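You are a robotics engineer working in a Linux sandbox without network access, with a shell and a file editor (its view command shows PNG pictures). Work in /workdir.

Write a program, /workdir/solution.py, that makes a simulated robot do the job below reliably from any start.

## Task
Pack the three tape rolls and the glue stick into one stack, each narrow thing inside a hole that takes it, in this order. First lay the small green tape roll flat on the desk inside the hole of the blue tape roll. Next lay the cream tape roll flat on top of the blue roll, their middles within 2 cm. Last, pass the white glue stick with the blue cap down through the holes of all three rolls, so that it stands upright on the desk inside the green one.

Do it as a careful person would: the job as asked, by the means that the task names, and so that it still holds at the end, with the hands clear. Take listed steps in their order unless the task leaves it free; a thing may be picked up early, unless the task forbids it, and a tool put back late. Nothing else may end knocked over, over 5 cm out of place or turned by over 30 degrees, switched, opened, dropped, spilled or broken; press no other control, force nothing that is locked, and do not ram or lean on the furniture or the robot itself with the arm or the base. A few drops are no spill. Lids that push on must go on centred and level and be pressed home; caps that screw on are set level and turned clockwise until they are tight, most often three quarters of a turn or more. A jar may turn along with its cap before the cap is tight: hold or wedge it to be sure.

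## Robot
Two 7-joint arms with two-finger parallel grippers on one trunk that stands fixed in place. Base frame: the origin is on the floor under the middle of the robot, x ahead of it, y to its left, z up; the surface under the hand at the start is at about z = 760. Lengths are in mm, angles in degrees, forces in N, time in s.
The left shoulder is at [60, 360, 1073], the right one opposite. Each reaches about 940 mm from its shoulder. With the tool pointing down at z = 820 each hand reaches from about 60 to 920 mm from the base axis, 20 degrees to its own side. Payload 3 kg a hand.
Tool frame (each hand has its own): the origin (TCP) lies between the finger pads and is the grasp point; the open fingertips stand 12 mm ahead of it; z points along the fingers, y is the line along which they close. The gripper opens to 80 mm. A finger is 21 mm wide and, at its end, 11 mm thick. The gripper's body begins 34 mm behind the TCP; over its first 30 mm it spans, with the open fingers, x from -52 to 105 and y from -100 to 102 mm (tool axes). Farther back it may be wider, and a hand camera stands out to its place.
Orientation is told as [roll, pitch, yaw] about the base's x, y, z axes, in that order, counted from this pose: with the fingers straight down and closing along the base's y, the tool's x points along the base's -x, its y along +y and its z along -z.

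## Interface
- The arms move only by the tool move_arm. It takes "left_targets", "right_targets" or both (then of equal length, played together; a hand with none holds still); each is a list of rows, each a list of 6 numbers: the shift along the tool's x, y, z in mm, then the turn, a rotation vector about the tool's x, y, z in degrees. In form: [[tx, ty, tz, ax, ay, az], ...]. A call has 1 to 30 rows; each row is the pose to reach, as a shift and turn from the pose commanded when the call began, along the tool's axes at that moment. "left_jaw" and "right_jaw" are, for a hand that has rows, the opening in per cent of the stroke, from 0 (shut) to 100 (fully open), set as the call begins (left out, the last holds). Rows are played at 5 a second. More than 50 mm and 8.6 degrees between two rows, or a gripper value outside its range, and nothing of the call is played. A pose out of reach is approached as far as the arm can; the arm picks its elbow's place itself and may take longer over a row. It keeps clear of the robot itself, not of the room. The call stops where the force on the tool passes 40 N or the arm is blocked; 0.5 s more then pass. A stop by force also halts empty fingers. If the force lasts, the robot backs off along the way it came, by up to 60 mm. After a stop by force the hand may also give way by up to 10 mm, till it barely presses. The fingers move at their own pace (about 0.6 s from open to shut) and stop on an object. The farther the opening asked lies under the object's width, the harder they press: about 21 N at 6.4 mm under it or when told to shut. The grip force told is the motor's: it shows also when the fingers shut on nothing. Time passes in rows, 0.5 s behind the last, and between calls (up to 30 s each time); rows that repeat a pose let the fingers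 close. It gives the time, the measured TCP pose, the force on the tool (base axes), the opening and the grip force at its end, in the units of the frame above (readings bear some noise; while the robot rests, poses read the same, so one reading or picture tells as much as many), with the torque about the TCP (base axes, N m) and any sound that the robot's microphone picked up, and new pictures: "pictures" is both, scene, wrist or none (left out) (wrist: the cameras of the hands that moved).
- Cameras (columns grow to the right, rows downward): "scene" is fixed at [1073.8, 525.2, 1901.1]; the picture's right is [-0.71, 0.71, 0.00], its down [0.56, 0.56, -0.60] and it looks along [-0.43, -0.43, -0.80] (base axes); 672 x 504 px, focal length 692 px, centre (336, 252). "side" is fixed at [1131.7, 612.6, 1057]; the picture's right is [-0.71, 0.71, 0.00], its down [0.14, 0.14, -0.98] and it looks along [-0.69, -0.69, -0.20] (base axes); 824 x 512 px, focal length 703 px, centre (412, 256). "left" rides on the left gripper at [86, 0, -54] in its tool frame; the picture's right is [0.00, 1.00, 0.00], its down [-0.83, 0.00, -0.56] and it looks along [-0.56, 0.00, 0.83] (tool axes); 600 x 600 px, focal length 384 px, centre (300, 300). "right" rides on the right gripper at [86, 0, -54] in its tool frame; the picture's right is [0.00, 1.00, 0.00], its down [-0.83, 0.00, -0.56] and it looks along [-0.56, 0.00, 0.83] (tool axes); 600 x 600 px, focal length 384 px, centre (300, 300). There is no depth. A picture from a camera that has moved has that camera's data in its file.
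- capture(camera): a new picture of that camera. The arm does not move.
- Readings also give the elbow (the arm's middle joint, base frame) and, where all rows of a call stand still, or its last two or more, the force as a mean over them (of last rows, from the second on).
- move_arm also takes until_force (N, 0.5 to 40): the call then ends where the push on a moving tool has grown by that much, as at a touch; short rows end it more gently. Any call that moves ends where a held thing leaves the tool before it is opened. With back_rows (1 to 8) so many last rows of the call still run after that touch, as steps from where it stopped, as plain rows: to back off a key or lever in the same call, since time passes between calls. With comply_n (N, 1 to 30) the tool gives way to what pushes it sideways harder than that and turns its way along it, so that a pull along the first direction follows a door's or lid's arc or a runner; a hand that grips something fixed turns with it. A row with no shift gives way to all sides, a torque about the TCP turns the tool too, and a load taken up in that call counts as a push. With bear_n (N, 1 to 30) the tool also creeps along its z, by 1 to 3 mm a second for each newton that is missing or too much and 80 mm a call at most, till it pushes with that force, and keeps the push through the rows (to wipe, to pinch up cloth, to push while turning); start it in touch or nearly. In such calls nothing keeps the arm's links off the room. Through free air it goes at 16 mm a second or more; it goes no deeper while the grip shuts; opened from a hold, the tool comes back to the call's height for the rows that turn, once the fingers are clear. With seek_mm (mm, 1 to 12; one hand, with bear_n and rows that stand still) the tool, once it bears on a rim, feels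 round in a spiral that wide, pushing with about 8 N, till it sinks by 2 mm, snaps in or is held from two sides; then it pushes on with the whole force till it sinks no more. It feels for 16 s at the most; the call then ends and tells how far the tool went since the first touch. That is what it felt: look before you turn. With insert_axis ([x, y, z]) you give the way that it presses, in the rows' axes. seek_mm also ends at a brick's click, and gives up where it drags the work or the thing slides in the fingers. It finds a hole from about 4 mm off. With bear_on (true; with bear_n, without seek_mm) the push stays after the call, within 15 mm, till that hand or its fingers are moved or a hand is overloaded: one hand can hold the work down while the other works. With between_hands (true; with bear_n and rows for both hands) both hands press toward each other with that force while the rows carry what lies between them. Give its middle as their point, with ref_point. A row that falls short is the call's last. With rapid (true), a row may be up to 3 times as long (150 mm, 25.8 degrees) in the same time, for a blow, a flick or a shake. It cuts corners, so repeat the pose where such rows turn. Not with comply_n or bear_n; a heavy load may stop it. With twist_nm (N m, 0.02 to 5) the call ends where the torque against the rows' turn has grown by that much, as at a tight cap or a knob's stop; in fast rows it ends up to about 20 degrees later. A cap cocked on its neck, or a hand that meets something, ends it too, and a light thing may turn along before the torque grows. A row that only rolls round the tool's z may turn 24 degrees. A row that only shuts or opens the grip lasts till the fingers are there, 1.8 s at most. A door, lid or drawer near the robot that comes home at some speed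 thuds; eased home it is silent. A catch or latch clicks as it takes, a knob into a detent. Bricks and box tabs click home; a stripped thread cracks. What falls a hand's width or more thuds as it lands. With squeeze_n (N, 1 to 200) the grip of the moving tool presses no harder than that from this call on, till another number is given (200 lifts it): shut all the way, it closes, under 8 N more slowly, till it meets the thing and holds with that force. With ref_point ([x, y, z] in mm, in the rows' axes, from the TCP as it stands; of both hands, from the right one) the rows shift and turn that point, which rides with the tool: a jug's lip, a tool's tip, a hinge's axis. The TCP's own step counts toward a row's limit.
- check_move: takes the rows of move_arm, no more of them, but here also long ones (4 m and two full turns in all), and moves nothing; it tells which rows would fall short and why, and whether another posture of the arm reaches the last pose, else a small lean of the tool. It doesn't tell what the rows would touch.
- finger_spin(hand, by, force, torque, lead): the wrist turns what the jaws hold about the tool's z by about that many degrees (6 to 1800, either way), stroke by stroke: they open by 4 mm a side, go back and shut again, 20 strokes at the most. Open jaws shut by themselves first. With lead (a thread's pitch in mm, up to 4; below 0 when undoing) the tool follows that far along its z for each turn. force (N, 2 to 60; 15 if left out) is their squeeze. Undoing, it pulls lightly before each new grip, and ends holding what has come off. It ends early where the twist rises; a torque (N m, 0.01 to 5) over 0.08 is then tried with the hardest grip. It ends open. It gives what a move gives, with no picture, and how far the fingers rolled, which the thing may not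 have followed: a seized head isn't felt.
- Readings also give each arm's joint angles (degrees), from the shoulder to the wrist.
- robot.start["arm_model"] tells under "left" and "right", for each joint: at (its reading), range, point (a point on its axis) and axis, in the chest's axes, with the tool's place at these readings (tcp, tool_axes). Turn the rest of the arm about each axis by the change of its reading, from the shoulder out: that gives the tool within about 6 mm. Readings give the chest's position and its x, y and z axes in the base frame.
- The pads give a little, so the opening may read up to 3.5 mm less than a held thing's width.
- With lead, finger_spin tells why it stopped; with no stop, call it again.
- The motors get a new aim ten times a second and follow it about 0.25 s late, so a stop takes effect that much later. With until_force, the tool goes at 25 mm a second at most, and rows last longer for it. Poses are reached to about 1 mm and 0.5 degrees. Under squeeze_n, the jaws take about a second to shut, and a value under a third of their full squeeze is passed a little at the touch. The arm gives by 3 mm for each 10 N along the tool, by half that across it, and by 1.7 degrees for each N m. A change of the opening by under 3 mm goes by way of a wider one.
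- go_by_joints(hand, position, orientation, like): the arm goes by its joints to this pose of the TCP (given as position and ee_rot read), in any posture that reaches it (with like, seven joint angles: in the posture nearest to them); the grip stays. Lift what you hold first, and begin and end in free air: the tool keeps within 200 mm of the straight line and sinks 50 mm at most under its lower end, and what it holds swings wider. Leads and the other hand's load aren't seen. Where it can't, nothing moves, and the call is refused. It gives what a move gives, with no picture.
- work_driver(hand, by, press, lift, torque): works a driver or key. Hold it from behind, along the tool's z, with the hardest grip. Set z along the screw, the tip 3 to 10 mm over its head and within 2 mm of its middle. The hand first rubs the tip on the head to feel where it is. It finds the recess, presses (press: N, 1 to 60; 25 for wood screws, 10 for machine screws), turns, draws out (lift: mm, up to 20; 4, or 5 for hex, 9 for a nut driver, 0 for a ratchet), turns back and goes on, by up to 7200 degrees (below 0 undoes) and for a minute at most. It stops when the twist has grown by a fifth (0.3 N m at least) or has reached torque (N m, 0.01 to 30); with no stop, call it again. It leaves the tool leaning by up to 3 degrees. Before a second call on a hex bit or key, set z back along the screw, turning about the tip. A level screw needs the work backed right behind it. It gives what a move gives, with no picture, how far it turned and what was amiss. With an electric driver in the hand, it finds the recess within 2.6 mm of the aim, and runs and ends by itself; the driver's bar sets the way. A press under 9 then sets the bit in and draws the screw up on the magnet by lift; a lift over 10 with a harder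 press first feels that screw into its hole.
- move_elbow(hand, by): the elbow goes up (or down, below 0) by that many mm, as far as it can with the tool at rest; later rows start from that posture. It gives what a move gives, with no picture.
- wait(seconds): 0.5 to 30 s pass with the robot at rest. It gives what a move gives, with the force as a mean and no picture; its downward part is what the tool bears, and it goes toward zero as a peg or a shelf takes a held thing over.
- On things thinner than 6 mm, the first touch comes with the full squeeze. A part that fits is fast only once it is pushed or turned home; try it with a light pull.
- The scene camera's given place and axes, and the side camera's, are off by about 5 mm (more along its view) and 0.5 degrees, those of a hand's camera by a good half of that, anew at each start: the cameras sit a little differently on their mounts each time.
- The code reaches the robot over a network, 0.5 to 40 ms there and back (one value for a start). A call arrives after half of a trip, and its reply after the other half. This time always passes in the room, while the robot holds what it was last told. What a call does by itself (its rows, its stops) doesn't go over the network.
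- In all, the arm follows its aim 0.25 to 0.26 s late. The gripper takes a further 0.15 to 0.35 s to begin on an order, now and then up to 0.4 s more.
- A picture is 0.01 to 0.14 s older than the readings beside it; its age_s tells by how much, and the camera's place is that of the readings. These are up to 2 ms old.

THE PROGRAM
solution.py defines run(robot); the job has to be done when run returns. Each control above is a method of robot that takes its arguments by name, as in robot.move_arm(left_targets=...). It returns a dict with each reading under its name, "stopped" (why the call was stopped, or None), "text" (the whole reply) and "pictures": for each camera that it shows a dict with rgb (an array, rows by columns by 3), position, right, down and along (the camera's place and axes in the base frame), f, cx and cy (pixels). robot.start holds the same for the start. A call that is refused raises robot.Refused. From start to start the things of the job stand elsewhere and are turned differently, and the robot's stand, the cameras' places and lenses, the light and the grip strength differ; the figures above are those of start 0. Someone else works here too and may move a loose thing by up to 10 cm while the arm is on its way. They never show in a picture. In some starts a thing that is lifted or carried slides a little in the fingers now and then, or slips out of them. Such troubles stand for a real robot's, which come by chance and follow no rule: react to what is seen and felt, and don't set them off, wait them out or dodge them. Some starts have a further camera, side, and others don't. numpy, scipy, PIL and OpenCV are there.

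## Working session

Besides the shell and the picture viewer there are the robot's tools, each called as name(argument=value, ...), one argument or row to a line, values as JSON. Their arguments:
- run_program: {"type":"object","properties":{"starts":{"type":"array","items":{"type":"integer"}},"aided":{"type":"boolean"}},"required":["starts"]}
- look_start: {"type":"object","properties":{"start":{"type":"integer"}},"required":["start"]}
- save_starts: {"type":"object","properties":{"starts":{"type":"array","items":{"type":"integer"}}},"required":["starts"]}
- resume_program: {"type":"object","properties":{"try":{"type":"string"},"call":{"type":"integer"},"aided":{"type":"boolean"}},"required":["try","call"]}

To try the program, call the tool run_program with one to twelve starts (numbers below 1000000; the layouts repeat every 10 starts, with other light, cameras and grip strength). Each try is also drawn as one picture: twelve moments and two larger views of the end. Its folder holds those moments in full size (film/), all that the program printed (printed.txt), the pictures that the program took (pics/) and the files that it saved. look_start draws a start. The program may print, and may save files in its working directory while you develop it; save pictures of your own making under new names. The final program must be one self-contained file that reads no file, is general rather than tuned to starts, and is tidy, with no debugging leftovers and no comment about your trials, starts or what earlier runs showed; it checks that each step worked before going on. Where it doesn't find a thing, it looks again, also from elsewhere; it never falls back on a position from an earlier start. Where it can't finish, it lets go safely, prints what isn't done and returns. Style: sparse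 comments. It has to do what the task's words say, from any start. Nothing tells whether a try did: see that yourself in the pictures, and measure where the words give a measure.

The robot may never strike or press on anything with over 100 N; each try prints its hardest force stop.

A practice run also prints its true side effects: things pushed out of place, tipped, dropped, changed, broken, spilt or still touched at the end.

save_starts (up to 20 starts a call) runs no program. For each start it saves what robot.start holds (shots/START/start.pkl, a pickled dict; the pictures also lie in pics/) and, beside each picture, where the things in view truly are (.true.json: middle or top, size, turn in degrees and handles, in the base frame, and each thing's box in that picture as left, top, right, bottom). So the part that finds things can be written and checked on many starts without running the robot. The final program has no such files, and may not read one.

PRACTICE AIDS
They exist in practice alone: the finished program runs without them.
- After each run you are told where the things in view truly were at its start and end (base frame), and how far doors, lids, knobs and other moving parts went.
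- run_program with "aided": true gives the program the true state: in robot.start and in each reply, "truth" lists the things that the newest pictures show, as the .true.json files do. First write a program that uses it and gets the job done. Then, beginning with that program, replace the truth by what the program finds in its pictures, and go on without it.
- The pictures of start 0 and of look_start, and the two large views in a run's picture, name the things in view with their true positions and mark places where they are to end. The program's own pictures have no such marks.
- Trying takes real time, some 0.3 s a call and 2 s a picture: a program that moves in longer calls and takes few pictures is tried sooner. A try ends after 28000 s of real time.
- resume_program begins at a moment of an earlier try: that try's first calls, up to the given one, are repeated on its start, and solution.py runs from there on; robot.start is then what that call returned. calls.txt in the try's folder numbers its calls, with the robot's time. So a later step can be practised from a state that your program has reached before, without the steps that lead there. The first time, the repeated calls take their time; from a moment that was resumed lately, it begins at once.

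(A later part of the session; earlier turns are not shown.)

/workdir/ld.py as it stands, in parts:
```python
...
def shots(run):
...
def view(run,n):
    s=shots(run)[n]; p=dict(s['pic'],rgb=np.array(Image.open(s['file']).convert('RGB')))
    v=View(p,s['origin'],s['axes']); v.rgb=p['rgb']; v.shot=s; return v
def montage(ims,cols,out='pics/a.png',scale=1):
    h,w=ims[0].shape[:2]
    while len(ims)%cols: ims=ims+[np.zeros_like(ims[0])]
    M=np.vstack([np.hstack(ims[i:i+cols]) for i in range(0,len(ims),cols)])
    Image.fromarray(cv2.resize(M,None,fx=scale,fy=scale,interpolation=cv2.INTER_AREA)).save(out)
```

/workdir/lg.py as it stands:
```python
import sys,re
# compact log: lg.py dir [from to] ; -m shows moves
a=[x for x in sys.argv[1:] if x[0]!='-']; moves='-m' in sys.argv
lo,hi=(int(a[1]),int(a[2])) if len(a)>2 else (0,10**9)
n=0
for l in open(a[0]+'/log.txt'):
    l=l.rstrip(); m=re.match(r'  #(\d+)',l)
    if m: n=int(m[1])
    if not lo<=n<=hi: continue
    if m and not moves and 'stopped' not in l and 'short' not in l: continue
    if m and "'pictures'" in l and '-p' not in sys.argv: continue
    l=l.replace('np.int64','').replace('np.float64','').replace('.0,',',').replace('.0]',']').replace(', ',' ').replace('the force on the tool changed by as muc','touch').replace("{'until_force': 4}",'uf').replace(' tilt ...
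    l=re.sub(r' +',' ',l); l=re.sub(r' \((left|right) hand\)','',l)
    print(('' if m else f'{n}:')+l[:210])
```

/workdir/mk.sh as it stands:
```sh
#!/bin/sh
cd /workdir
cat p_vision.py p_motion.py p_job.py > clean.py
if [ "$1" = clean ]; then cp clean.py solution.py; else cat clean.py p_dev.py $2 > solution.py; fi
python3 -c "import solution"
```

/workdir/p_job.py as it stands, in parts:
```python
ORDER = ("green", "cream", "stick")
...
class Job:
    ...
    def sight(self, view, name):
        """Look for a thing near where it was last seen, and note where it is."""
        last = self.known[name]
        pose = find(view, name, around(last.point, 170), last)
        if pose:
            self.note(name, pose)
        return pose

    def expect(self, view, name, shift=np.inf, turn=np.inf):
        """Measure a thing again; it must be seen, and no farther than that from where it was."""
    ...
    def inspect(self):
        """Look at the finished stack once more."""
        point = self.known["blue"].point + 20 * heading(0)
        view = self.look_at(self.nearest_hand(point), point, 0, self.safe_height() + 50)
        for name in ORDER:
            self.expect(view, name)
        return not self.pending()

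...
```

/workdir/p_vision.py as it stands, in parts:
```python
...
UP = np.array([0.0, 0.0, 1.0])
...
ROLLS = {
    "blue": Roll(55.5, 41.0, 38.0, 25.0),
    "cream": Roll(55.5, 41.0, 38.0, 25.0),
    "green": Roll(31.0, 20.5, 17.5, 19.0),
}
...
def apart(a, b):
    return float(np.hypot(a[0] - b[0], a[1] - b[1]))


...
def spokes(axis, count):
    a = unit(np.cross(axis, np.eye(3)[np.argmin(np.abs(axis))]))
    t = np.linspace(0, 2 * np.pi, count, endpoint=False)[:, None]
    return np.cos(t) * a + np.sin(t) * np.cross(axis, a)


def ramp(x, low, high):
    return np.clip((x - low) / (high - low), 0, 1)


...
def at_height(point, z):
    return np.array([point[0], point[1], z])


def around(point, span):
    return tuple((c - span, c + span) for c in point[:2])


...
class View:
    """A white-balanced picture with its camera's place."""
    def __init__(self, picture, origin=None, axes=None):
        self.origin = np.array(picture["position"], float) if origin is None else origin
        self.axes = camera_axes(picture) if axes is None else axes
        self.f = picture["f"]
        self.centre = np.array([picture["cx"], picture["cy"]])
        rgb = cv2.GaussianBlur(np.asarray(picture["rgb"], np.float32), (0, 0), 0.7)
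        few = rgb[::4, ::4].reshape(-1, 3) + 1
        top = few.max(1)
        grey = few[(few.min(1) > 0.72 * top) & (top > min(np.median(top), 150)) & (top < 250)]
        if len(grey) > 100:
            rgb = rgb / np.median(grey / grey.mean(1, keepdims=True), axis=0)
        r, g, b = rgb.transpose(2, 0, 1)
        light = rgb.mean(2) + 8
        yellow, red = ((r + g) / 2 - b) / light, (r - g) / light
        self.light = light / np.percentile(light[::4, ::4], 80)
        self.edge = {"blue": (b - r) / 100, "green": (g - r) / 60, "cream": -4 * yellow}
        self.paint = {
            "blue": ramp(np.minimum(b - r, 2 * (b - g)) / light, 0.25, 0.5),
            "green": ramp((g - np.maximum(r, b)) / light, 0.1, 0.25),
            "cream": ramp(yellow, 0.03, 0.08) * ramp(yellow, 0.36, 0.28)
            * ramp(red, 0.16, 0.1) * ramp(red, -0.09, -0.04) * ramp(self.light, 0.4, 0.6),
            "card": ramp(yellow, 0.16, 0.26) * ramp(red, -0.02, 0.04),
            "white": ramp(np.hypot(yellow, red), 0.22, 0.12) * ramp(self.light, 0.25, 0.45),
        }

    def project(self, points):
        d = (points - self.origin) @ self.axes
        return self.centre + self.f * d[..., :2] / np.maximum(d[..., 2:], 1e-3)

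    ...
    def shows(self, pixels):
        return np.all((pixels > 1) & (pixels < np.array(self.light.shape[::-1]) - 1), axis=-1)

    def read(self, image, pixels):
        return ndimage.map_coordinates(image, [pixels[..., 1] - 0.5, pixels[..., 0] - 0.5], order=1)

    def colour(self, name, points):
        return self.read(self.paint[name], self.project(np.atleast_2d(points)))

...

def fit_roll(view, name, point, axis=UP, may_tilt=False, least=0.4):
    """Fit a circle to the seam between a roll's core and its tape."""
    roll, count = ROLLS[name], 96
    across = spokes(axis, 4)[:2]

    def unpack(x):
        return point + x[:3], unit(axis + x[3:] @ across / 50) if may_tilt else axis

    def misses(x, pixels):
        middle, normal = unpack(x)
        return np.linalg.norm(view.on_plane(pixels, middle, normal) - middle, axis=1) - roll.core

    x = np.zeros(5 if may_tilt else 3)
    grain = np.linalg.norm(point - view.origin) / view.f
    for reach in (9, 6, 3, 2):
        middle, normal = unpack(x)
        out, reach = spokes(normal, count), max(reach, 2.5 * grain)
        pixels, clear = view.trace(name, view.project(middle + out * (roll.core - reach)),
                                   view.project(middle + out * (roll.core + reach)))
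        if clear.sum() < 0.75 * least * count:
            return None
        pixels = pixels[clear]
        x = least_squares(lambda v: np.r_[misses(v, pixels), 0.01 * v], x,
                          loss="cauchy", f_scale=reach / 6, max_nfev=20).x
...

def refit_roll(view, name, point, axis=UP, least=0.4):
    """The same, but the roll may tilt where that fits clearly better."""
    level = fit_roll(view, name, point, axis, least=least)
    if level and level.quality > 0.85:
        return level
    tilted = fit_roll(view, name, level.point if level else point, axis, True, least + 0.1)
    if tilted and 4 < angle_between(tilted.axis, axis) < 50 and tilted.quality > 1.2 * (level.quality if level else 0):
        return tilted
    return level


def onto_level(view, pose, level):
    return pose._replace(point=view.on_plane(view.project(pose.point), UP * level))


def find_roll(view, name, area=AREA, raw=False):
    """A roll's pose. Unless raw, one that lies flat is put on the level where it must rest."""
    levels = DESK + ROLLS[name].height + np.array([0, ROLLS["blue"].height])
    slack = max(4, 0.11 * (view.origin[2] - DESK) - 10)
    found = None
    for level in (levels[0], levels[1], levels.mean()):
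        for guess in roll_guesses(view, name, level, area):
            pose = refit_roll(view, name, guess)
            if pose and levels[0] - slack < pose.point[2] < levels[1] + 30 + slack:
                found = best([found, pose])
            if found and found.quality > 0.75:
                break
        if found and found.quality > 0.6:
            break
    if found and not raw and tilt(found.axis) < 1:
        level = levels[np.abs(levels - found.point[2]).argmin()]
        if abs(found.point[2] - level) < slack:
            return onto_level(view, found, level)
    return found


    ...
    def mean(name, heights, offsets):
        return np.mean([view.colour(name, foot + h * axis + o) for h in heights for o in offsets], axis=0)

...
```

run_program(
  starts=[4,6,7,8,9],
  aided=true,
)

```text
start 4: the program ran to its end; ended at 216 s after 140 calls; force stops 0; side effects: none; picture: runs/009_start4/film.png
truly, at the start (base frame, mm): insulating tape middle [768.0, 1.0, 769.0], turned 2.0 degrees; desk top top [950.0, -200.0, 760.0], turned -90.0 degrees; masking tape middle [700.0, -524.0, 772.0], turned -167.0 degrees; masking tape middle [706.0, -219.0, 772.0], turned -90.0 degrees; glue stick middle [783.0, 158.0, 808.0], turned -4.0 degrees; sponge middle [855.0, 170.0, 776.0]; art brush middle [828.0, -270.0, 765.0], turned -88.0 degrees; usb stick middle [835.0, -485.0, 764.0], turned -70.0 degrees; marker pen middle [855.0, -250.0, 769.0], turned -93.0 degrees; bench scale tare button middle [849.0, -55.0, 779.0], slid to -0.0 (shut 0.0, open 2.0); printed enclosure middle [915.0, -380.0, 771.0], turned -90.0 degrees; sanding block middle [965.0, 170.0, 776.0], turned -10.0 degrees; folded cleaning cloth middle [920.0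, 340.0, 770.0], turned -86.0 degrees; brass nozzle middle [907.0, -485.0, 769.0], turned -90.0 degrees; printed plaque middle [912.0, -265.0, 767.0], turned -90.0 degrees; bench scale middle [935.0, 0.0, 769.0], turned -90.0 degrees
truly, at the end (base frame, mm): insulating tape middle [706.0, -219.0, 769.0], turned 2.0 degrees; desk top top [950.0, -200.0, 760.0], turned -90.0 degrees; masking tape middle [705.0, -220.0, 797.0], turned -166.0 degrees; masking tape middle [706.0, -219.0, 772.0], turned -90.0 degrees; glue stick middle [705.0, -219.0, 808.0], turned -1.0 degrees
truly, parts that move: bench scale tare button slides from 0 (shut) to 2 (open) mm: -0 at the start, -0 to -0 on the way, -0 at the end; dryer start key slides from 0 (shut) to 2 (open) mm: -0 at the start, -0 to -0 on the way, -0 at the end; dryer dial turns from 0 (shut) to 120 (open) degrees: 0 at the start, 0 to 0 on the way, 0 at the end; top cabinet drawer slides from 0 (shut) to 335 (open) mm: 0 at the start, 0 to 0 on the way, 0 at the end; small printer spool turntable turns from 0 (shut) to 360 (open) degrees: -0 at the start, -0 to -0 on the way, -0 at the end
Trying again: the right arm stopped in row 9 (right hand): the held thing left the tool; the commanded pose is now the measured one.
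Trying again: the cream roll isn't where it was.
Done: the rolls are stacked and the glue stick stands inside them.

start 6: the program ran to its end; ended at 179 s after 104 calls; force stops 0; side effects: none; picture: runs/009_start6/film.png
truly, at the start (base frame, mm): insulating tape middle [551.0, -36.0, 769.0], turned -85.0 degrees; desk top top [900.0, -200.0, 760.0], turned -90.0 degrees; masking tape middle [573.0, -325.0, 772.0], turned -134.0 degrees; masking tape middle [689.0, -143.0, 772.0], turned -90.0 degrees; glue stick middle [540.0, 147.0, 808.0], turned 158.0 degrees; sponge middle [805.0, 170.0, 776.0]; bench scale tare button middle [799.0, -55.0, 779.0], slid to -0.0 (shut 0.0, open 2.0); folded cleaning cloth middle [870.0, 340.0, 770.0], turned -86.0 degrees; art brush middle [778.0, -270.0, 765.0], turned -88.0 degrees; sanding block middle [915.0, 170.0, 776.0], turned -10.0 degrees; usb stick middle [785.0, -485.0, 764.0], turned -70.0 degrees; bench scale middle [885.0, 0.0, 769.0], turned -90.0 degrees
truly, at the end (base frame, mm): insulating tape middle [689.0, -143.0, 769.0], turned -79.0 degrees; desk top top [900.0, -200.0, 760.0], turned -90.0 degrees; masking tape middle [689.0, -143.0, 797.0], turned -134.0 degrees; masking tape middle [689.0, -143.0, 772.0], turned -90.0 degrees; glue stick middle [690.0, -144.0, 808.0], turned 157.0 degrees; usb stick middle [785.0, -485.0, 764.0], turned -70.0 degrees; art brush middle [778.0, -270.0, 765.0], turned -88.0 degrees
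truly, parts that move: bench scale tare button slides from 0 (shut) to 2 (open) mm: -0 at the start, -0 to -0 on the way, -0 at the end; dryer dial turns from 0 (shut) to 120 (open) degrees: 0 at the start, 0 to 0 on the way, 0 at the end; dryer start key slides from 0 (shut) to 2 (open) mm: -0 at the start, -0 to -0 on the way, -0 at the end; top cabinet drawer slides from 0 (shut) to 335 (open) mm: 0 at the start, 0 to 0 on the way, 0 at the end
Done: the rolls are stacked and the glue stick stands inside them.

start 7: the program ran to its end; ended at 195 s after 130 calls; force stops 0; side effects: none; picture: runs/009_start7/film.png
truly, at the start (base frame, mm): insulating tape middle [762.0, 67.0, 769.0], turned -127.0 degrees; desk top top [950.0, -150.0, 760.0], turned -90.0 degrees; masking tape middle [652.0, -483.0, 772.0], turned -144.0 degrees; masking tape middle [656.0, -267.0, 772.0], turned -90.0 degrees; glue stick middle [660.0, 89.0, 808.0], turned 149.0 degrees
truly, at the end (base frame, mm): insulating tape middle [634.0, -341.0, 769.0], turned -127.0 degrees; desk top top [950.0, -150.0, 760.0], turned -90.0 degrees; masking tape middle [635.0, -343.0, 797.0], turned -144.0 degrees; masking tape middle [636.0, -343.0, 772.0], turned -90.0 degrees; glue stick middle [634.0, -342.0, 808.0], turned 150.0 degrees
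truly, parts that move: bench scale tare button slides from 0 (shut) to 2 (open) mm: -0 at the start, -0 to -0 on the way, -0 at the end; dryer dial turns from 0 (shut) to 120 (open) degrees: 0 at the start, 0 to 0 on the way, 0 at the end; dryer start key slides from 0 (shut) to 2 (open) mm: -0 at the start, -0 to -0 on the way, -0 at the end; top cabinet drawer slides from 0 (shut) to 335 (open) mm: 0 at the start, 0 to 0 on the way, 0 at the end; small printer spool turntable turns from 0 (shut) to 360 (open) degrees: -0 at the start, -0 to -0 on the way, -0 at the end
Done: the rolls are stacked and the glue stick stands inside them.

start 8: the program ran to its end; ended at 154 s after 91 calls; force stops 0; side effects: none; picture: runs/009_start8/film.png
truly, at the start (base frame, mm): insulating tape middle [541.0, 117.0, 769.0], turned -141.0 degrees; desk top top [900.0, -200.0, 760.0], turned -90.0 degrees; masking tape middle [600.0, -455.0, 772.0], turned 139.0 degrees; masking tape middle [585.0, -19.0, 772.0], turned -90.0 degrees; glue stick middle [691.0, 19.0, 808.0], turned -95.0 degrees; art brush middle [778.0, -270.0, 765.0], turned -88.0 degrees; marker pen middle [805.0, -250.0, 769.0], turned -93.0 degrees; filler tin lid middle [798.0, -135.0, 762.0], turned -65.0 degrees; printed plaque middle [862.0, -265.0, 767.0], turned -90.0 degrees; usb stick middle [785.0, -485.0, 764.0], turned -70.0 degrees; printed enclosure middle [865.0, -380.0, 771.0], turned -90.0 degrees; bench scale tare button middle [799.0, -55.0, 779.0], slid to -0.0 (shut 0.0, open 2.0); filler tin middle [865.0, -165.0, 771.0], turned -90.0 degrees; sponge middle [805.0, 170.0, 776.0]; brass nozzle middle [857.0, -485.0, 769.0], turned -90.0 degrees; dryer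 dial middle [934.0, -338.0, 784.0], turned to 0.0 degrees (shut 0.0, open 120.0)
truly, at the end (base frame, mm): insulating tape middle [582.0, -19.0, 769.0], turned -140.0 degrees; desk top top [900.0, -200.0, 760.0], turned -90.0 degrees; masking tape middle [585.0, -18.0, 797.0], turned 135.0 degrees; masking tape middle [585.0, -19.0, 772.0], turned -90.0 degrees; glue stick middle [582.0, -20.0, 808.0], turned -95.0 degrees; usb stick middle [785.0, -485.0, 764.0], turned -70.0 degrees; art brush middle [778.0, -270.0, 765.0], turned -88.0 degrees
truly, parts that move: bench scale tare button slides from 0 (shut) to 2 (open) mm: -0 at the start, -0 to -0 on the way, -0 at the end; dryer dial turns from 0 (shut) to 120 (open) degrees: 0 at the start, 0 to 0 on the way, 0 at the end; dryer start key slides from 0 (shut) to 2 (open) mm: -0 at the start, -0 to -0 on the way, -0 at the end; top cabinet drawer slides from 0 (shut) to 335 (open) mm: 0 at the start, 0 to 0 on the way, 0 at the end; second cabinet drawer slides from 0 (shut) to 335 (open) mm: 0 at the start, 0 to 0 on the way, 0 at the end
Done: the rolls are stacked and the glue stick stands inside them.

start 9: the program ran to its end; ended at 196 s after 128 calls; force stops 0; side effects: none; picture: runs/009_start9/film.png
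truly, at the start (base frame, mm): insulating tape middle [735.0, 220.0, 769.0], turned 133.0 degrees; desk top top [950.0, -150.0, 760.0], turned -90.0 degrees; masking tape middle [680.0, -260.0, 772.0], turned -169.0 degrees; masking tape middle [734.0, -50.0, 772.0], turned -90.0 degrees; glue stick middle [644.0, 234.0, 808.0], turned 61.0 degrees; art brush middle [828.0, -220.0, 765.0], turned -88.0 degrees; marker pen middle [855.0, -200.0, 769.0], turned -93.0 degrees; filler tin lid middle [848.0, -85.0, 762.0], turned -65.0 degrees; printed plaque middle [912.0, -215.0, 767.0], turned -90.0 degrees; usb stick middle [835.0, -435.0, 764.0], turned -70.0 degrees; printed enclosure middle [915.0, -330.0, 771.0], turned -90.0 degrees; bench scale tare button middle [849.0, -5.0, 779.0], slid to -0.0 (shut 0.0, open 2.0); filler tin middle [915.0, -115.0, 771.0], turned -90.0 degrees; dryer dial middle [984.0, -288.0, 784.0], turned to 0.0 degrees (shut 0.0, open 120.0); dryer start key middle [991.0, -225.0, 786.0], slid to -0.0 (shut 0.0, open 2.0); nozzle dish middle [920.0, -435.0, 767.0], turned 0.0 degrees
truly, at the end (base frame, mm): insulating tape middle [733.0, -50.0, 769.0], turned 103.0 degrees; desk top top [950.0, -150.0, 760.0], turned -90.0 degrees; masking tape middle [734.0, -50.0, 797.0], turned -167.0 degrees; masking tape middle [734.0, -50.0, 772.0], turned -90.0 degrees; glue stick middle [736.0, -50.0, 808.0], turned 61.0 degrees
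truly, parts that move: bench scale tare button slides from 0 (shut) to 2 (open) mm: -0 at the start, -0 to -0 on the way, -0 at the end; dryer dial turns from 0 (shut) to 120 (open) degrees: 0 at the start, 0 to 0 on the way, 0 at the end; dryer start key slides from 0 (shut) to 2 (open) mm: -0 at the start, -0 to -0 on the way, -0 at the end; top cabinet drawer slides from 0 (shut) to 335 (open) mm: 0 at the start, 0 to 0 on the way, 0 at the end
Trying again: the cream roll isn't where it was.
Trying again: the green roll isn't seen where it was.
Trying again: the green roll isn't seen where it was.
Trying again: the green roll isn't seen where it was.
Trying again: the green roll isn't seen where it was.
Trying again: the green roll isn't seen where it was.
Trying again: the green roll isn't seen where it was.
Done: the rolls are stacked and the glue stick stands inside them.
```

```bash
cd /workdir && python3 lg.py runs/009_start9 92 112 -m; python3 lg.py runs/009_start4 22 50; python3 - <<'E'
from ld import *
r='009_start9'
ns=[n for n in shots(r) if n>92]; print(ns)
montage([view(r,n).rgb[50:500,75:525] for n in ns[:8]],4,scale=0.75)
E
```

```text
 #92 t 145.7 left rows 16 [738.4 -51.5 904.3] [0.2 0 0.1] gap 23.7
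93: hold stick [ 0.3 -0.2 68.5] [-0.002 0.002 -1. ] [737.5 -51.8 835.5] tilt 0.1 brg -6 q 0.83 TRUE [737 -52 884] z [836 933]
93: sight cream [733.6 -47.9 810] q 0.65 TRUE [734 -50 797] z [785 810] ; [734 -50 772] z [760 785]
93: sight green [733.6 -50.3 779] q 1.00 TRUE [733 -50 769] z [760 779]
 #94 t 149.2 left rows 1 [736 -50.8 904.2] [0.1 0 0.1] gap 23.7
 #95 t 151.5 left rows 9 [734.9 -50.8 861.9] [0.1 0 0.1] gap 23.7 uf
96: hold stick [ 0.8 -0.2 67.6] [ 0. 0.002 -1. ] [734.1 -50.8 794.3] tilt 0.0 brg 134 q 0.86 TRUE [734 -51 842] z [793 890]
 #97 t 155.6 left rows 15 [736.2 -50 828.4] [0.1 0 0.1] gap 23.7 uf stopped in row 13: touch
97:LET_GO left
 #98 t 157.1 left rows 3 [736.2 -50 828.4] [0.1 0 0.1] gap 51.9 {'left_jaw': 65.0}
 #99 t 157.8 left rows 1 [734.1 -51.3 871.6] [0.2 0.1 0.1] gap 51.9
 #100 t 158.6 left rows 1 [734.9 -51.1 910.9] [0.1 0 0.1] gap 51.9
101: sight stick [736.2 -50.1 760] q 0.94 TRUE [736 -50 808] z [760 857]
101:INSPECT
 #102 t 161.9 left rows 7 [715.3 -27.6 945.7] [0.1 0.2 -30.1] gap 51.9
103: sight green None TRUE [733 -50 769] z [760 779]
103:!! inspect the green roll isn't seen where it was
103:SEARCH green
 #104 t 164.1 left rows 2 [710.8 -35.7 958.1] [0.2 0.3 -29.9] gap 51.9
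105: found green [733.6 -50.3 779] q 0.78 TRUE [733 -50 769] z [760 779]
105:INSPECT
 #106 t 166.8 left rows 2 [716.4 -26.8 945.8] [0.1 0.2 -29.9] gap 51.9
107: sight green None TRUE [733 -50 769] z [760 779]
107:!! inspect the green roll isn't seen where it was
107:SEARCH green
 #108 t 169.0 left rows 2 [710.9 -35 957.8] [0.2 0.3 -29.9] gap 51.9
109: found green [733.4 -50.3 779] q 0.78 TRUE [733 -50 769] z [760 779]
109:INSPECT
 #110 t 171.6 left rows 2 [716.2 -27.5 946.4] [0.1 0.2 -29.9] gap 51.9
111: sight green None TRUE [733 -50 769] z [760 779]
111:!! inspect the green roll isn't seen where it was
111:SEARCH green
 #112 t 173.8 left rows 2 [710.3 -36.3 957.8] [0.2 0.2 -29.9] gap 51.9
22: mount True [ 87.27 -1.72 -59.64] [[769.7 -0.2 773.3] [769.4 1.9 773.4] [768.1 -1.3 772.7] [769.9 0.2 773.1]]
22:BRING green
24:PICK right green Grip(yaw=(0) pitch=0 side=0)
26: sight green [768 1.1 779] q 1.00 TRUE [768 1 769] z [760 779]
28: sight green [767.6 1.3 779] q 0.77 TRUE [768 1 769] z [760 779]
31: hold green [-0.8 0.1 -0.8] [ 0.002 0. -1. ] [768.1 1.2 778.1] q 0.67 TRUE [767 1 770] z [760 779]
32:PLACE right
34: hold green [-0.9 0.1 -0.7] [ 0.002 0. -1. ] [702.9 -215.8 858.8] q 0.64 TRUE [702 -216 850] z [841 860]
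34: sight blue [706.1 -218.8 785] q 0.67 TRUE [700 -524 772] z [760 785] ; [706 -219 772] z [760 785]
37: hold green [-0.8 0.2 -0.7] [ 0.002 0. -1. ] [705.9 -218.8 817.7] q 0.66 TRUE [705 -219 809] z [800 819]
 #38 t 69.8 right rows 17 [705.5 -218.8 777.5] [0 0.1 0] gap 8.4 uf stopped in row 16: the force on the tool changed by as mu
38:LET_GO right
44: sight green [705.9 -218.8 779] q 1.00 TRUE [706 -219 769] z [760 779]
44:BRING cream
45:PICK right cream Grip(yaw=(0) pitch=0 side=1)
47: sight cream [699.6 -523.5 785] q 1.00 TRUE [700 -524 772] z [760 785] ; [706 -219 772] z [760 785]
49: sight cream [699.7 -523.3 785] q 0.77 TRUE [700 -524 772] z [760 785] ; [706 -219 772] z [760 785]
[93, 96, 101, 103, 105, 107, 109, 111, 113, 115, 117, 119, 121, 123, 125, 127]
```

View /workdir/pics/a.png

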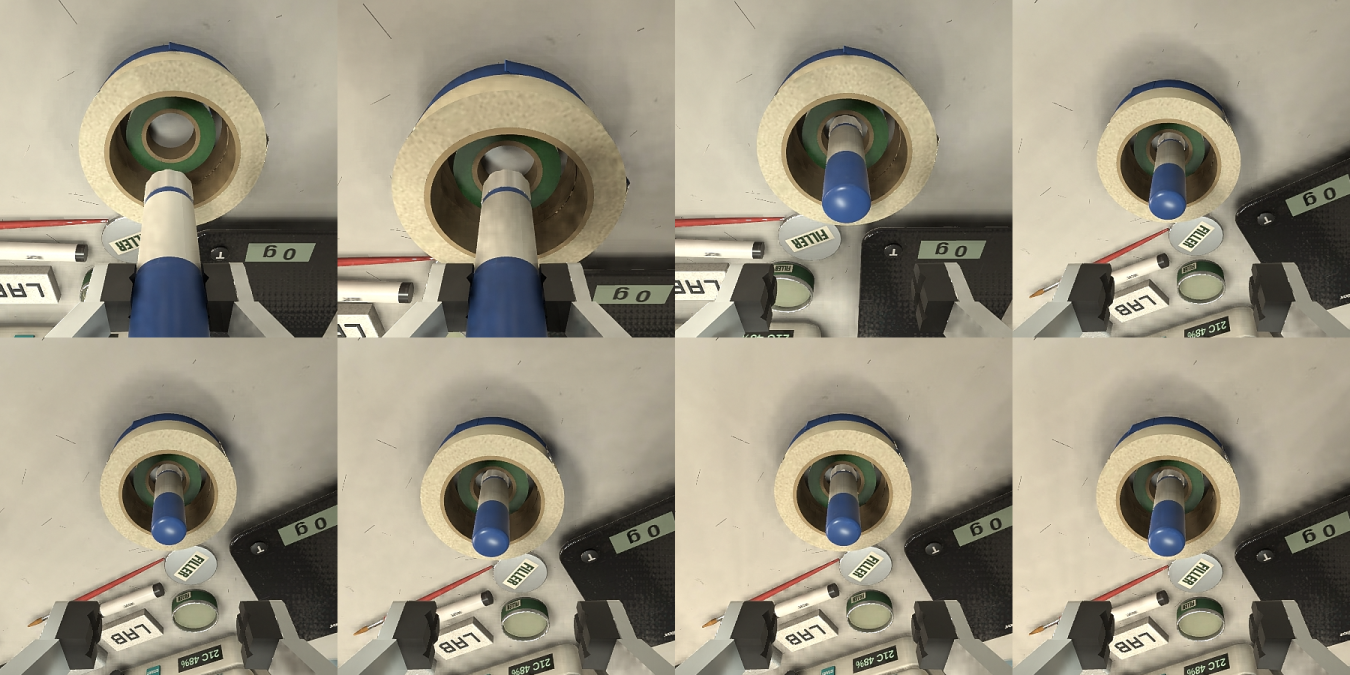

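```bash
cd /workdir && cat > t7.py <<'E'
from ld import *
import sys,glob
from multiprocessing import Pool
def things(s):
    T={}
    m=[t for t in s['truth'] if t['name']=='masking tape']
    for t in s['truth']:
        if t['name']=='insulating tape': T['green']=t
    return T,m
def one(r):
    out=[]; S=shots(r)
    st=pickle.load(open(f"shots/{int(r.split('start')[1])%10}/start.pkl",'rb'))
    for n,s in S.items():
        if not s['truth'] or n>150: continue
        v=view(r,n); T,m=things(s)
        for t in m:
            P=np.array(t['centre'])+UP*12.5; o=spokes(UP,48)
            T['blue' if abs(t['yaw']+90)<12 else 'cream']=t
        for name,t in T.items():
            if t['tilt']>1 or s['load']==name: continue
            R=ROLLS[name]; P=at_height(t['centre'],t['foot_top_z'][1]); o=spokes(UP,96)
            if name=='blue' and 'cream' in T and apart(T['cream']['centre'],P)<60 and T['cream']['centre'][2]<850: continue
            if v.shows(v.project(P+o*R.outer)).mean()<1 or apart(P,s['now'][0])>90: continue
            p=find_roll(v,name,around(P,170))
            f=fit_roll(v,name,P)
            Q=f.point if f else P
            tape=v.colour(name,Q+o*(R.core+5)).mean(); card=max(v.colour('card',Q+o*(R.core-i)).mean() for i in (1.5,3,5))
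            e=p and np.linalg.norm(p.point-P)
            out.append((name,r,n,s['load'],s['cal'],p and round(float(p.quality),2),e and round(e,1),f and round(float(f.quality),2),round(float(tape),2),round(float(card),2)))
    return out
if __name__=='__main__':
    runs=[os.path.basename(d) for a in sys.argv[1:] for d in sorted(glob.glob('runs/'+a+'*'))]
    res=sum(Pool(2).map(one,runs),[])
    for name in ROLLS:
        rr=[x for x in res if x[0]==name]
        bad=[x for x in rr if x[5] is None or x[4] and x[6]>2.5]
        for b in bad[:12]: print('  ',b)
        ok=[x for x in rr if x[5]]
        print(name,len(rr),'bad',len(bad),'q',np.percentile([x[5] for x in ok],[0,5,25,50]).round(2),'err',np.percentile([x[6] for x in ok if x[4]],[50,95,100]).round(1),'tape',np.percentile([x[8] for x in rr],[0,5,25]).round(2),'card',np.percentile([x[9] for x in rr],[0,5,25]).round(2))
E
time python3 t7.py 007 008 009
```

```text
blue 111 bad 0 q [0.43 0.51 0.68 1.  ] err [0.4 1.  1.6] tape [0.45 0.52 0.68] card [0.37 0.43 0.58]
   ('cream', '007_start0', 91, 'stick', True, None, None, None, 0.22, 0.4)
   ('cream', '007_start0', 100, None, True, None, None, None, 0.27, 0.54)
cream 91 bad 2 q [0.61 0.65 0.71 0.88] err [0.4 2.3 2.4] tape [0.22 0.73 0.88] card [0.4  0.55 0.69]
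   ('green', '007_start0', 70, 'cream', True, None, None, None, 0.21, 0.22)
   ('green', '008_start1', 70, 'cream', True, None, None, None, 0.11, 0.14)
   ('green', '008_start1', 107, 'stick', True, None, None, None, 0.29, 0.55)
   ('green', '008_start2', 70, 'cream', True, None, None, None, 0.2, 0.18)
   ('green', '008_start3', 70, 'cream', True, None, None, None, 0.22, 0.18)
   ('green', '008_start3', 95, 'stick', True, None, None, None, 0.34, 0.42)
   ('green', '008_start4', 60, 'cream', True, None, None, None, 0.18, 0.2)
   ('green', '008_start5', 63, 'cream', True, None, None, None, 0.21, 0.16)
   ('green', '009_start4', 80, 'cream', True, None, None, None, 0.26, 0.24)
   ('green', '009_start4', 129, 'stick', True, None, None, None, 0.31, 0.25)
   ('green', '009_start6', 71, 'cream', True, None, None, None, 0.24, 0.22)
   ('green', '009_start7', 100, 'cream', True, None, None, None, 0.24, 0.22)
green 195 bad 21 q [0.44 0.62 0.76 1.  ] err [0.5 0.9 1.6] tape [0.11 0.25 0.52] card [0.14 0.25 0.54]
real	0m39.147s
user	1m15.417s
sys	0m0.956s
```

```bash
cd /workdir && cat > t8.py <<'E'
from ld import *
import sys
def chan(v,rgb=None):
    rgb=cv2.GaussianBlur(np.asarray(v.rgb,np.float32),(0,0),0.7)
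    few = rgb[::4, ::4].reshape(-1, 3) + 1; top = few.max(1)
    grey = few[(few.min(1) > 0.72 * top) & (top > min(np.median(top), 150)) & (top < 250)]
    wb=np.median(grey / grey.mean(1, keepdims=True), axis=0); return rgb,wb,len(grey)/len(few)
ims=[]
for r,n,name,P in (('007_start0',91,'cream',(620,-161.5,810)),('007_start0',100,'cream',(620,-161.5,810)),('009_start9',93,'cream',(734,-50,810)),('009_start9',103,'green',(733.5,-50,779)),('008_start1',107,'green',(598,-144,779)),('008_start1',70,'green',(598,-144,779))):
    v=view(r,n); rgb,wb,fr=chan(v); R=ROLLS[name]; o=spokes(UP,96); P=np.array(P)
    print(r,n,'wb',wb.round(2),round(fr,2))
    for nm,rr in (('card',R.core-1.5),('tape',R.core+5),('desk',80)):
        px=v.project(P+o*rr); c=np.stack([v.read(rgb[...,k]/wb[k],px) for k in range(3)],1); L=c.mean(1)+8
        y=((c[:,0]+c[:,1])/2-c[:,2])/L; red=(c[:,0]-c[:,1])/L; g=(c[:,1]-np.maximum(c[:,0],c[:,2]))/L
        print('  ',nm,np.median(c,0).round(),'yellow',np.percentile(y,[20,50,80]).round(2),'red',np.percentile(red,[20,50,80]).round(2),'green',np.percentile(g,[20,50,80]).round(2))
    ims.append(v.rgb[50:500,75:525])
montage(ims,3,scale=0.8)
E
python3 t8.py
```

```text
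007_start0 91 wb [1.02 1.01 0.98] 0.3
   card [250. 243. 200.] yellow [0.18 0.2  0.25] red [-0.    0.02  0.11] green [-0.11 -0.02 -0.  ]
   tape [251. 253. 260.] yellow [-0.03 -0.03  0.1 ] red [-0.01 -0.01  0.  ] green [-0.03 -0.02 -0.02]
   desk [231. 232. 232.] yellow [-0.03 -0.02  0.01] red [-0.01 -0.01  0.01] green [-0.12 -0.02 -0.  ]
007_start0 100 wb [1.02 1.01 0.98] 0.36
   card [248. 226. 190.] yellow [0.21 0.22 0.25] red [0.03 0.06 0.12] green [-0.12 -0.1  -0.04]
   tape [250. 253. 260.] yellow [-0.03 -0.03  0.1 ] red [-0.01 -0.01 -0.  ] green [-0.04 -0.03 -0.02]
   desk [208. 208. 208.] yellow [-0.03 -0.01  0.01] red [-0.01 -0.    0.01] green [-0.03 -0.03 -0.  ]
009_start9 93 wb [1.06 1.03 0.92] 0.64
   card [159. 144. 116.] yellow [0.23 0.24 0.25] red [0.1  0.1  0.11] green [-0.11 -0.1  -0.1 ]
   tape [193. 187. 171.] yellow [0.09 0.1  0.11] red [0.02 0.03 0.04] green [-0.04 -0.03 -0.02]
   desk [171. 171. 172.] yellow [-0.01 -0.    0.02] red [-0.  0.  0.] green [-0.01 -0.   -0.  ]
009_start9 103 wb [1.07 1.02 0.91] 0.66
   card [78. 71. 66.] yellow [0.06 0.23 0.24] red [0.02 0.09 0.12] green [-0.13 -0.11 -0.09]
   tape [56. 71. 64.] yellow [0.01 0.05 0.08] red [-0.26 -0.2  -0.16] green [-0.06  0.13  0.19]
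   desk [166. 167. 169.] yellow [-0.01 -0.01  0.  ] red [-0.01 -0.    0.  ] green [-0.02 -0.01 -0.  ]
008_start1 107 wb [1.09 1.   0.91] 0.46
   card [69. 61. 49.] yellow [0.03 0.23 0.24] red [0.02 0.12 0.13] green [-0.13 -0.12 -0.02]
   tape [56. 63. 51.] yellow [0.04 0.07 0.12] red [-0.21 -0.17  0.02] green [-0.02  0.15  0.19]
   desk [133. 131. 124.] yellow [0.   0.02 0.11] red [0.   0.01 0.03] green [-0.04 -0.01 -0.  ]
008_start1 70 wb [1.1  1.   0.91] 0.41
   card [84. 80. 70.] yellow [0.14 0.15 0.16] red [0.05 0.06 0.06] green [-0.06 -0.06 -0.05]
   tape [86. 81. 71.] yellow [0.14 0.15 0.26] red [0.05 0.05 0.06] green [-0.06 -0.05 -0.05]
   desk [62. 59. 51.] yellow [0.   0.   0.07] red [0.   0.   0.05] green [-0.05 -0.    0.  ]
```

View /workdir/pics/a.png

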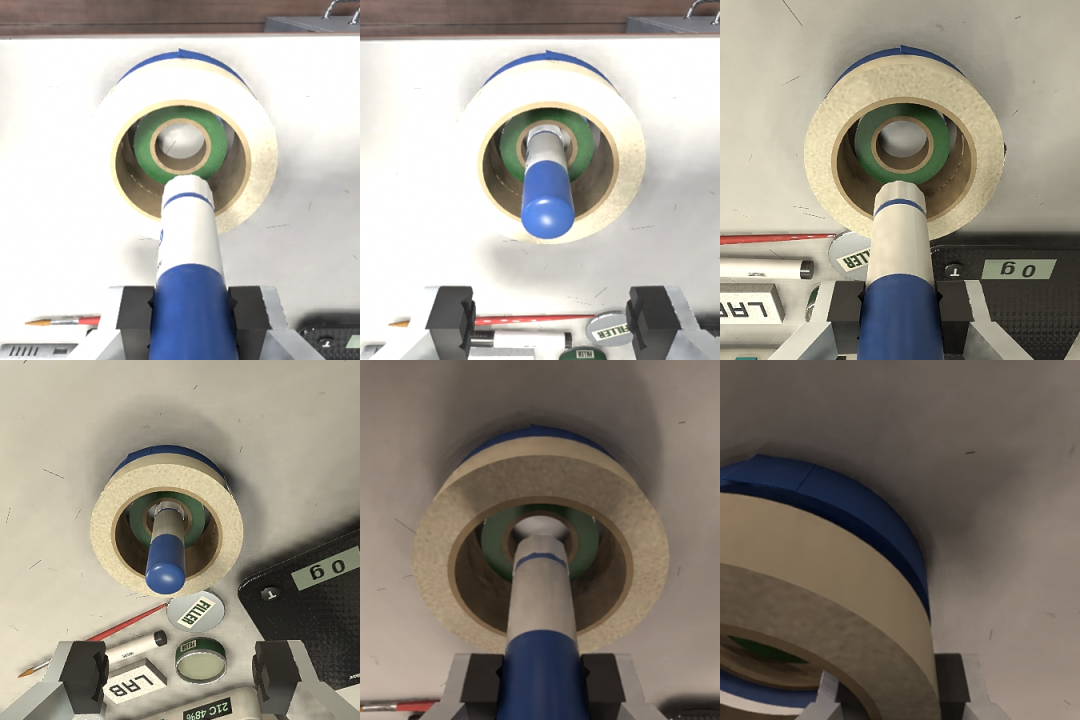

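```bash
cd /workdir && python3 - <<'E'
s=open('p_vision.py').read()
s=s.replace('''        few = rgb[::4, ::4].reshape(-1, 3) + 1
''','''        glare = ramp(rgb[..., 1], 235, 250)
        few = rgb[::4, ::4].reshape(-1, 3) + 1
''')
s=s.replace('''ramp((g - np.maximum(r, b)) / light, 0.1, 0.25),''','''ramp((g - np.maximum(r, b)) / light, 0.05, 0.15),''')
s=s.replace('''"cream": ramp(yellow, 0.03, 0.08) * ramp(yellow, 0.36, 0.28)''','''"cream": np.maximum(glare, ramp(yellow, 0.03, 0.08)) * ramp(yellow, 0.36, 0.28)''')
s=s.replace('''def fit_roll(view, name, point, axis=UP, may_tilt=False, least=0.4):
    """Fit a circle''','''def fit_seam(view, name, point, axis, may_tilt, least, reaches):
    """Fit a circle''')
s=s.replace("    for reach in (9, 6, 3, 2):\n","    for reach in reaches:\n")
s=s.replace('''def refit_roll(''','''def fit_roll(view, name, point, axis=UP, may_tilt=False, least=0.4):
    pose = fit_seam(view, name, point, axis, may_tilt, least, (9, 6, 3, 2))
    if pose and name == "cream":  # in glare, the fit may have taken the hole's edge for the seam
        nearer = view.origin + (pose.point - view.origin) * ROLLS[name].hole / ROLLS[name].core
        return fit_seam(view, name, nearer, pose.axis, may_tilt, 0.8 * pose.quality, (1.5, 1.2)) or pose
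    return pose


def refit_roll(''')
s=s.replace('''"""The same, but the roll may tilt where that fits clearly better."""''','''"""Fit a roll about the given axis, or tilted from it where that fits clearly better."""''')
open('p_vision.py','w').write(s)
s=open('p_job.py').read()
s=s.replace('''        for name in ORDER:
            self.expect(view, name)
        return''','''        self.sight(view, "green")
        self.expect(view, "cream")
        self.expect(view, "stick")
        return''')
open('p_job.py','w').write(s)
s=open('ld.py').read()
s=s.replace("    v=View(p,","    g=float(os.environ.get('GAIN',1))\n    if g!=1: p['rgb']=np.clip(p['rgb']*g+np.random.RandomState(n).randn(*p['rgb'].shape)*float(os.environ.get('NOISE',0)),0,255).astype(np.uint8)\n    v=View(p,")
open('ld.py','w').write(s)
s=open('t7.py').read()
s=s.replace("            if v.shows(","            if name=='green' and s['load']=='cream' and s['now'][0][2]<850: continue\n            if v.shows(").replace("x[6]>2.5","x[6]>3").replace("bad[:12]","bad[:7]")
open('t7.py','w').write(s)
import pickle,numpy as np
L=[]
for k in range(60):
    d=pickle.load(open(f'shots/{k}/start.pkl','rb'))
    for c in('left','right'):
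        a=d['pictures'][c]['rgb']; L.append((np.percentile(a[...,1],80),(a.min(2)>250).mean(),k,c))
L.sort(); print([(int(a),round(float(b),2),k,c[0]) for a,b,k,c in L[:4]+L[58:61]+L[-12:]]); print([x for x in L if x[2]==0])
E
python3 t7.py 007 008 009; echo gain 1.25; GAIN=1.25 python3 t7.py 007 008 009;  echo gain 0.6; GAIN=0.6 NOISE=2.5 python3 t7.py 007 008 009
```

```text
[(120, 0.0, 24, 'l'), (127, 0.0, 27, 'l'), (129, 0.0, 56, 'r'), (135, 0.0, 35, 'r'), (169, 0.0, 53, 'r'), (170, 0.0, 6, 'l'), (170, 0.0, 45, 'l'), (198, 0.0, 17, 'r'), (198, 0.0, 33, 'l'), (198, 0.0, 3, 'r'), (199, 0.0, 5, 'l'), (200, 0.0, 41, 'r'), (200, 0.0, 1, 'l'), (202, 0.0, 32, 'l'), (209, 0.0, 12, 'r'), (210, 0.0, 12, 'l'), (210, 0.0, 36, 'r'), (214, 0.0, 0, 'r'), (254, 0.21, 0, 'l')]
[(np.float64(214.0), np.float64(0.0034), 0, 'right'), (np.float64(254.0), np.float64(0.20988333333333334), 0, 'left')]
blue 111 bad 0 q [0.43 0.51 0.68 1.  ] err [0.4 1.  1.6] tape [0.45 0.52 0.68] card [0.37 0.43 0.58]
cream 91 bad 0 q [0.71 0.85 0.88 0.91] err [0.4 0.6 0.7] tape [0.66 0.86 0.88] card [0.51 0.57 0.69]
   ('green', '009_start8', 58, 'cream', True, None, None, None, 0.4, 0.33)
green 184 bad 1 q [0.44 0.64 0.76 1.  ] err [0.5 0.9 1.6] tape [0.4  0.52 0.75] card [0.19 0.43 0.57]
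gain 1.25
blue 111 bad 0 q [0.43 0.51 0.68 1.  ] err [0.4 1.  1.6] tape [0.45 0.52 0.68] card [0.25 0.44 0.6 ]
cream 91 bad 0 q [0.58 0.75 0.86 0.9 ] err [0.4 0.9 2. ] tape [0.66 0.82 0.88] card [0.46 0.56 0.73]
   ('green', '009_start8', 58, 'cream', True, None, None, None, 0.4, 0.33)
green 184 bad 1 q [0.44 0.64 0.76 1.  ] err [0.5 0.9 1.6] tape [0.4  0.52 0.75] card [0.23 0.45 0.6 ]
gain 0.6
   ('blue', '008_start4', 57, 'cream', True, 0.56, np.float64(3.1), 0.53, 0.53, 0.39)
   ('blue', '009_start8', 58, 'cream', True, 0.5, np.float64(3.5), 0.47, 0.45, 0.29)
blue 111 bad 2 q [0.5  0.55 0.7  1.  ] err [0.4 1.5 3.5] tape [0.45 0.5  0.68] card [0.29 0.36 0.5 ]
   ('cream', '007_start0', 91, 'stick', True, None, None, None, 0.24, 0.47)
   ('cream', '007_start0', 100, None, True, None, None, None, 0.28, 0.62)
   ('cream', '008_start1', 116, None, True, 0.61, np.float64(22.9), 0.85, 0.88, 0.64)
   ('cream', '009_start6', 89, 'stick', True, 0.68, np.float64(28.2), 0.9, 0.88, 0.68)
cream 91 bad 4 q [0.57 0.61 0.85 0.9 ] err [ 0.4  2.3 28.2] tape [0.24 0.72 0.88] card [0.43 0.5  0.58]
   ('green', '009_start4', 77, 'cream', True, 0.58, np.float64(11.4), 0.57, 0.46, 0.3)
green 184 bad 1 q [0.53 0.68 0.78 0.96] err [ 0.5  1.  11.4] tape [0.38 0.51 0.73] card [0.16 0.34 0.47]
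```

```bash
cd /workdir && python3 - <<'E'
s=open('p_vision.py').read()
a=s.index("def fit_roll("); b=s.index("def refit_roll")
s=s[:a]+'''def seam_contrast(view, name, pose):
    out = spokes(pose.axis, 96)
    card, tape = (view.read(view.edge[name], view.project(pose.point + out * (ROLLS[name].core + d))) for d in (-1.5, 1.5))
    return np.mean(tape - card)


def fit_roll(view, name, point, axis=UP, may_tilt=False, least=0.4):
    pose = fit_seam(view, name, point, axis, may_tilt, least, (9, 6, 3, 2))
    if pose and name == "cream":  # the fit may have taken the hole's edge for the pale seam
        nearer = view.origin + (pose.point - view.origin) * ROLLS[name].hole / ROLLS[name].core
        other = fit_seam(view, name, nearer, pose.axis, may_tilt, 0.8 * pose.quality, (1.5, 1.2))
        if other and seam_contrast(view, name, other) > 0.5 * seam_contrast(view, name, pose):
            return other
    return pose


'''+s[b:]
open('p_vision.py','w').write(s)
E
for g in "1 0" "1.25 0" "0.6 2.5"; do set -- $g; echo gain $1; GAIN=$1 NOISE=$2 python3 t7.py 007 008 009 | grep cream; done; python3 t3.py 20 60 | grep -v out
```

```text
gain 1
cream 91 bad 0 q [0.71 0.85 0.88 0.91] err [0.4 0.6 0.7] tape [0.66 0.86 0.88] card [0.51 0.57 0.69]
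   ('green', '009_start8', 58, 'cream', True, None, None, None, 0.4, 0.33)
gain 1.25
cream 91 bad 0 q [0.58 0.68 0.86 0.9 ] err [0.4 0.9 2.1] tape [0.66 0.82 0.88] card [0.49 0.56 0.73]
   ('green', '009_start8', 58, 'cream', True, None, None, None, 0.4, 0.33)
gain 0.6
   ('blue', '008_start4', 57, 'cream', True, 0.56, np.float64(3.1), 0.53, 0.53, 0.39)
   ('blue', '009_start8', 58, 'cream', True, 0.5, np.float64(3.5), 0.47, 0.45, 0.29)
   ('cream', '007_start0', 91, 'stick', True, None, None, None, 0.24, 0.47)
   ('cream', '007_start0', 100, None, True, None, None, None, 0.28, 0.62)
   ('cream', '008_start1', 76, None, True, 0.64, np.float64(35.0), 0.98, 1.0, 0.8)
   ('cream', '008_start1', 116, None, True, 0.61, np.float64(22.9), 0.85, 0.88, 0.64)
   ('cream', '008_start4', 65, None, True, 0.64, np.float64(9.1), 0.95, 1.0, 0.73)
   ('cream', '008_start4', 150, 'stick', True, 0.66, np.float64(3.5), 0.65, 0.85, 0.54)
   ('cream', '008_start5', 70, None, True, 0.67, np.float64(8.1), 0.95, 1.0, 0.78)
cream 91 bad 10 q [0.57 0.61 0.81 0.89] err [ 0.5 11.  35. ] tape [0.24 0.68 0.88] card [0.47 0.48 0.58]
   ('green', '009_start4', 77, 'cream', True, 0.58, np.float64(11.4), 0.57, 0.46, 0.3)
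21 scene stick miss [583.0, 178.0, 808.0] None
24 scene blue miss [706.0, -219.0, 772.0] None
27 scene blue miss [656.0, -267.0, 772.0] None
34 right green FALSE [768.0, 1.0, 769.0] (array([746., -25., 804.]), np.float64(0.73), np.float64(804.0))
39 left green FALSE [735.0, 220.0, 769.0] (array([712., 227., 804.]), np.float64(0.79), np.float64(804.0))
40 scene stick miss [777.0, 155.0, 808.0] None
41 scene blue miss [597.0, -82.0, 772.0] None
41 scene stick miss [583.0, 178.0, 808.0] None
42 scene stick miss [701.0, 289.0, 808.0] None
44 right green miss [768.0, 1.0, 769.0] None
46 left stick miss [540.0, 147.0, 808.0] None
49 left green FALSE [735.0, 220.0, 769.0] (array([714., 222., 804.]), np.float64(1.0), np.float64(804.0))
52 scene stick miss [701.0, 289.0, 808.0] None
54 scene stick miss [783.0, 158.0, 808.0] None
54 left green FALSE [768.0, 1.0, 769.0] (array([740.,   6., 804.]), np.float64(1.0), np.float64(804.0))
55 scene stick miss [620.0, 290.0, 808.0] None
(False, 'blue', 'ok') 49 [0.45 0.53 1.   1.  ]
(False, 'cream', 'ok') 40 [0.76 0.92 1.   1.  ]
(False, 'green', 'FALSE') 4 [0.73 0.75 0.9  1.  ]
(False, 'green', 'miss') 1 [0. 0. 0. 0.]
(False, 'green', 'ok') 37 [0.45 0.6  1.   1.  ]
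(False, 'stick', 'miss') 1 [0. 0. 0. 0.]
(False, 'stick', 'ok') 36 [0.4  0.56 0.81 0.93]
(True, 'blue', 'miss') 3 [0. 0. 0. 0.]
(True, 'blue', 'ok') 37 [1. 1. 1. 1.]
(True, 'cream', 'ok') 40 [0.57 0.64 0.88 1.  ]
(True, 'green', 'ok') 40 [1. 1. 1. 1.]
(True, 'stick', 'miss') 7 [0. 0. 0. 0.]
(True, 'stick', 'ok') 33 [0.43 0.47 0.59 0.98]
```

```bash
cd /workdir && python3 - <<'E'
s=open('p_vision.py').read()
s=s.replace('''        level = levels[np.abs(levels - found.point[2]).argmin()]
        if abs(found.point[2] - level) < slack:
            return onto_level(view, found, level)
''','''        for level in levels[::-1] if name == "cream" and found.point[2] > levels.mean() else levels:
            if abs(found.point[2] - level) < slack:
                return onto_level(view, found, level)
''')
s=s.replace('''"cream": -4 * yellow}''','''"cream": -4 * cv2.GaussianBlur(yellow, (0, 0), 1.0)}''')
open('p_vision.py','w').write(s)
E
for g in "1 0" "1.25 0" "0.6 2.5"; do set -- $g; echo gain $1; GAIN=$1 NOISE=$2 python3 t7.py 007 008 009 | grep "cream'\, '0\|^cream"; done; python3 t3.py 20 60 | grep -v "out\|scene\|True"; ./mk.sh dev
```

```text
gain 1
cream 91 bad 0 q [0.7  0.85 0.86 0.92] err [0.4 0.7 0.8] tape [0.66 0.86 0.88] card [0.51 0.57 0.69]
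gain 1.25
cream 91 bad 0 q [0.7  0.85 0.86 0.89] err [0.3 0.7 1.8] tape [0.66 0.82 0.88] card [0.45 0.56 0.73]
gain 0.6
   ('cream', '007_start0', 91, 'stick', True, None, None, None, 0.24, 0.47)
   ('cream', '007_start0', 100, None, True, None, None, None, 0.28, 0.62)
cream 91 bad 2 q [0.61 0.84 0.88 0.91] err [0.4 0.8 2.3] tape [0.24 0.75 0.88] card [0.44 0.53 0.6 ]
44 right green miss [768.0, 1.0, 769.0] None
46 left stick miss [540.0, 147.0, 808.0] None
(False, 'blue', 'ok') 49 [0.45 0.53 1.   1.  ]
(False, 'cream', 'ok') 40 [0.77 0.99 1.   1.  ]
(False, 'green', 'miss') 1 [0. 0. 0. 0.]
(False, 'green', 'ok') 41 [0.45 0.64 1.   1.  ]
(False, 'stick', 'miss') 1 [0. 0. 0. 0.]
(False, 'stick', 'ok') 36 [0.4  0.56 0.81 0.93]grep: warning: stray \ before ,
grep: warning: stray \ before ,
grep: warning: stray \ before ,
```

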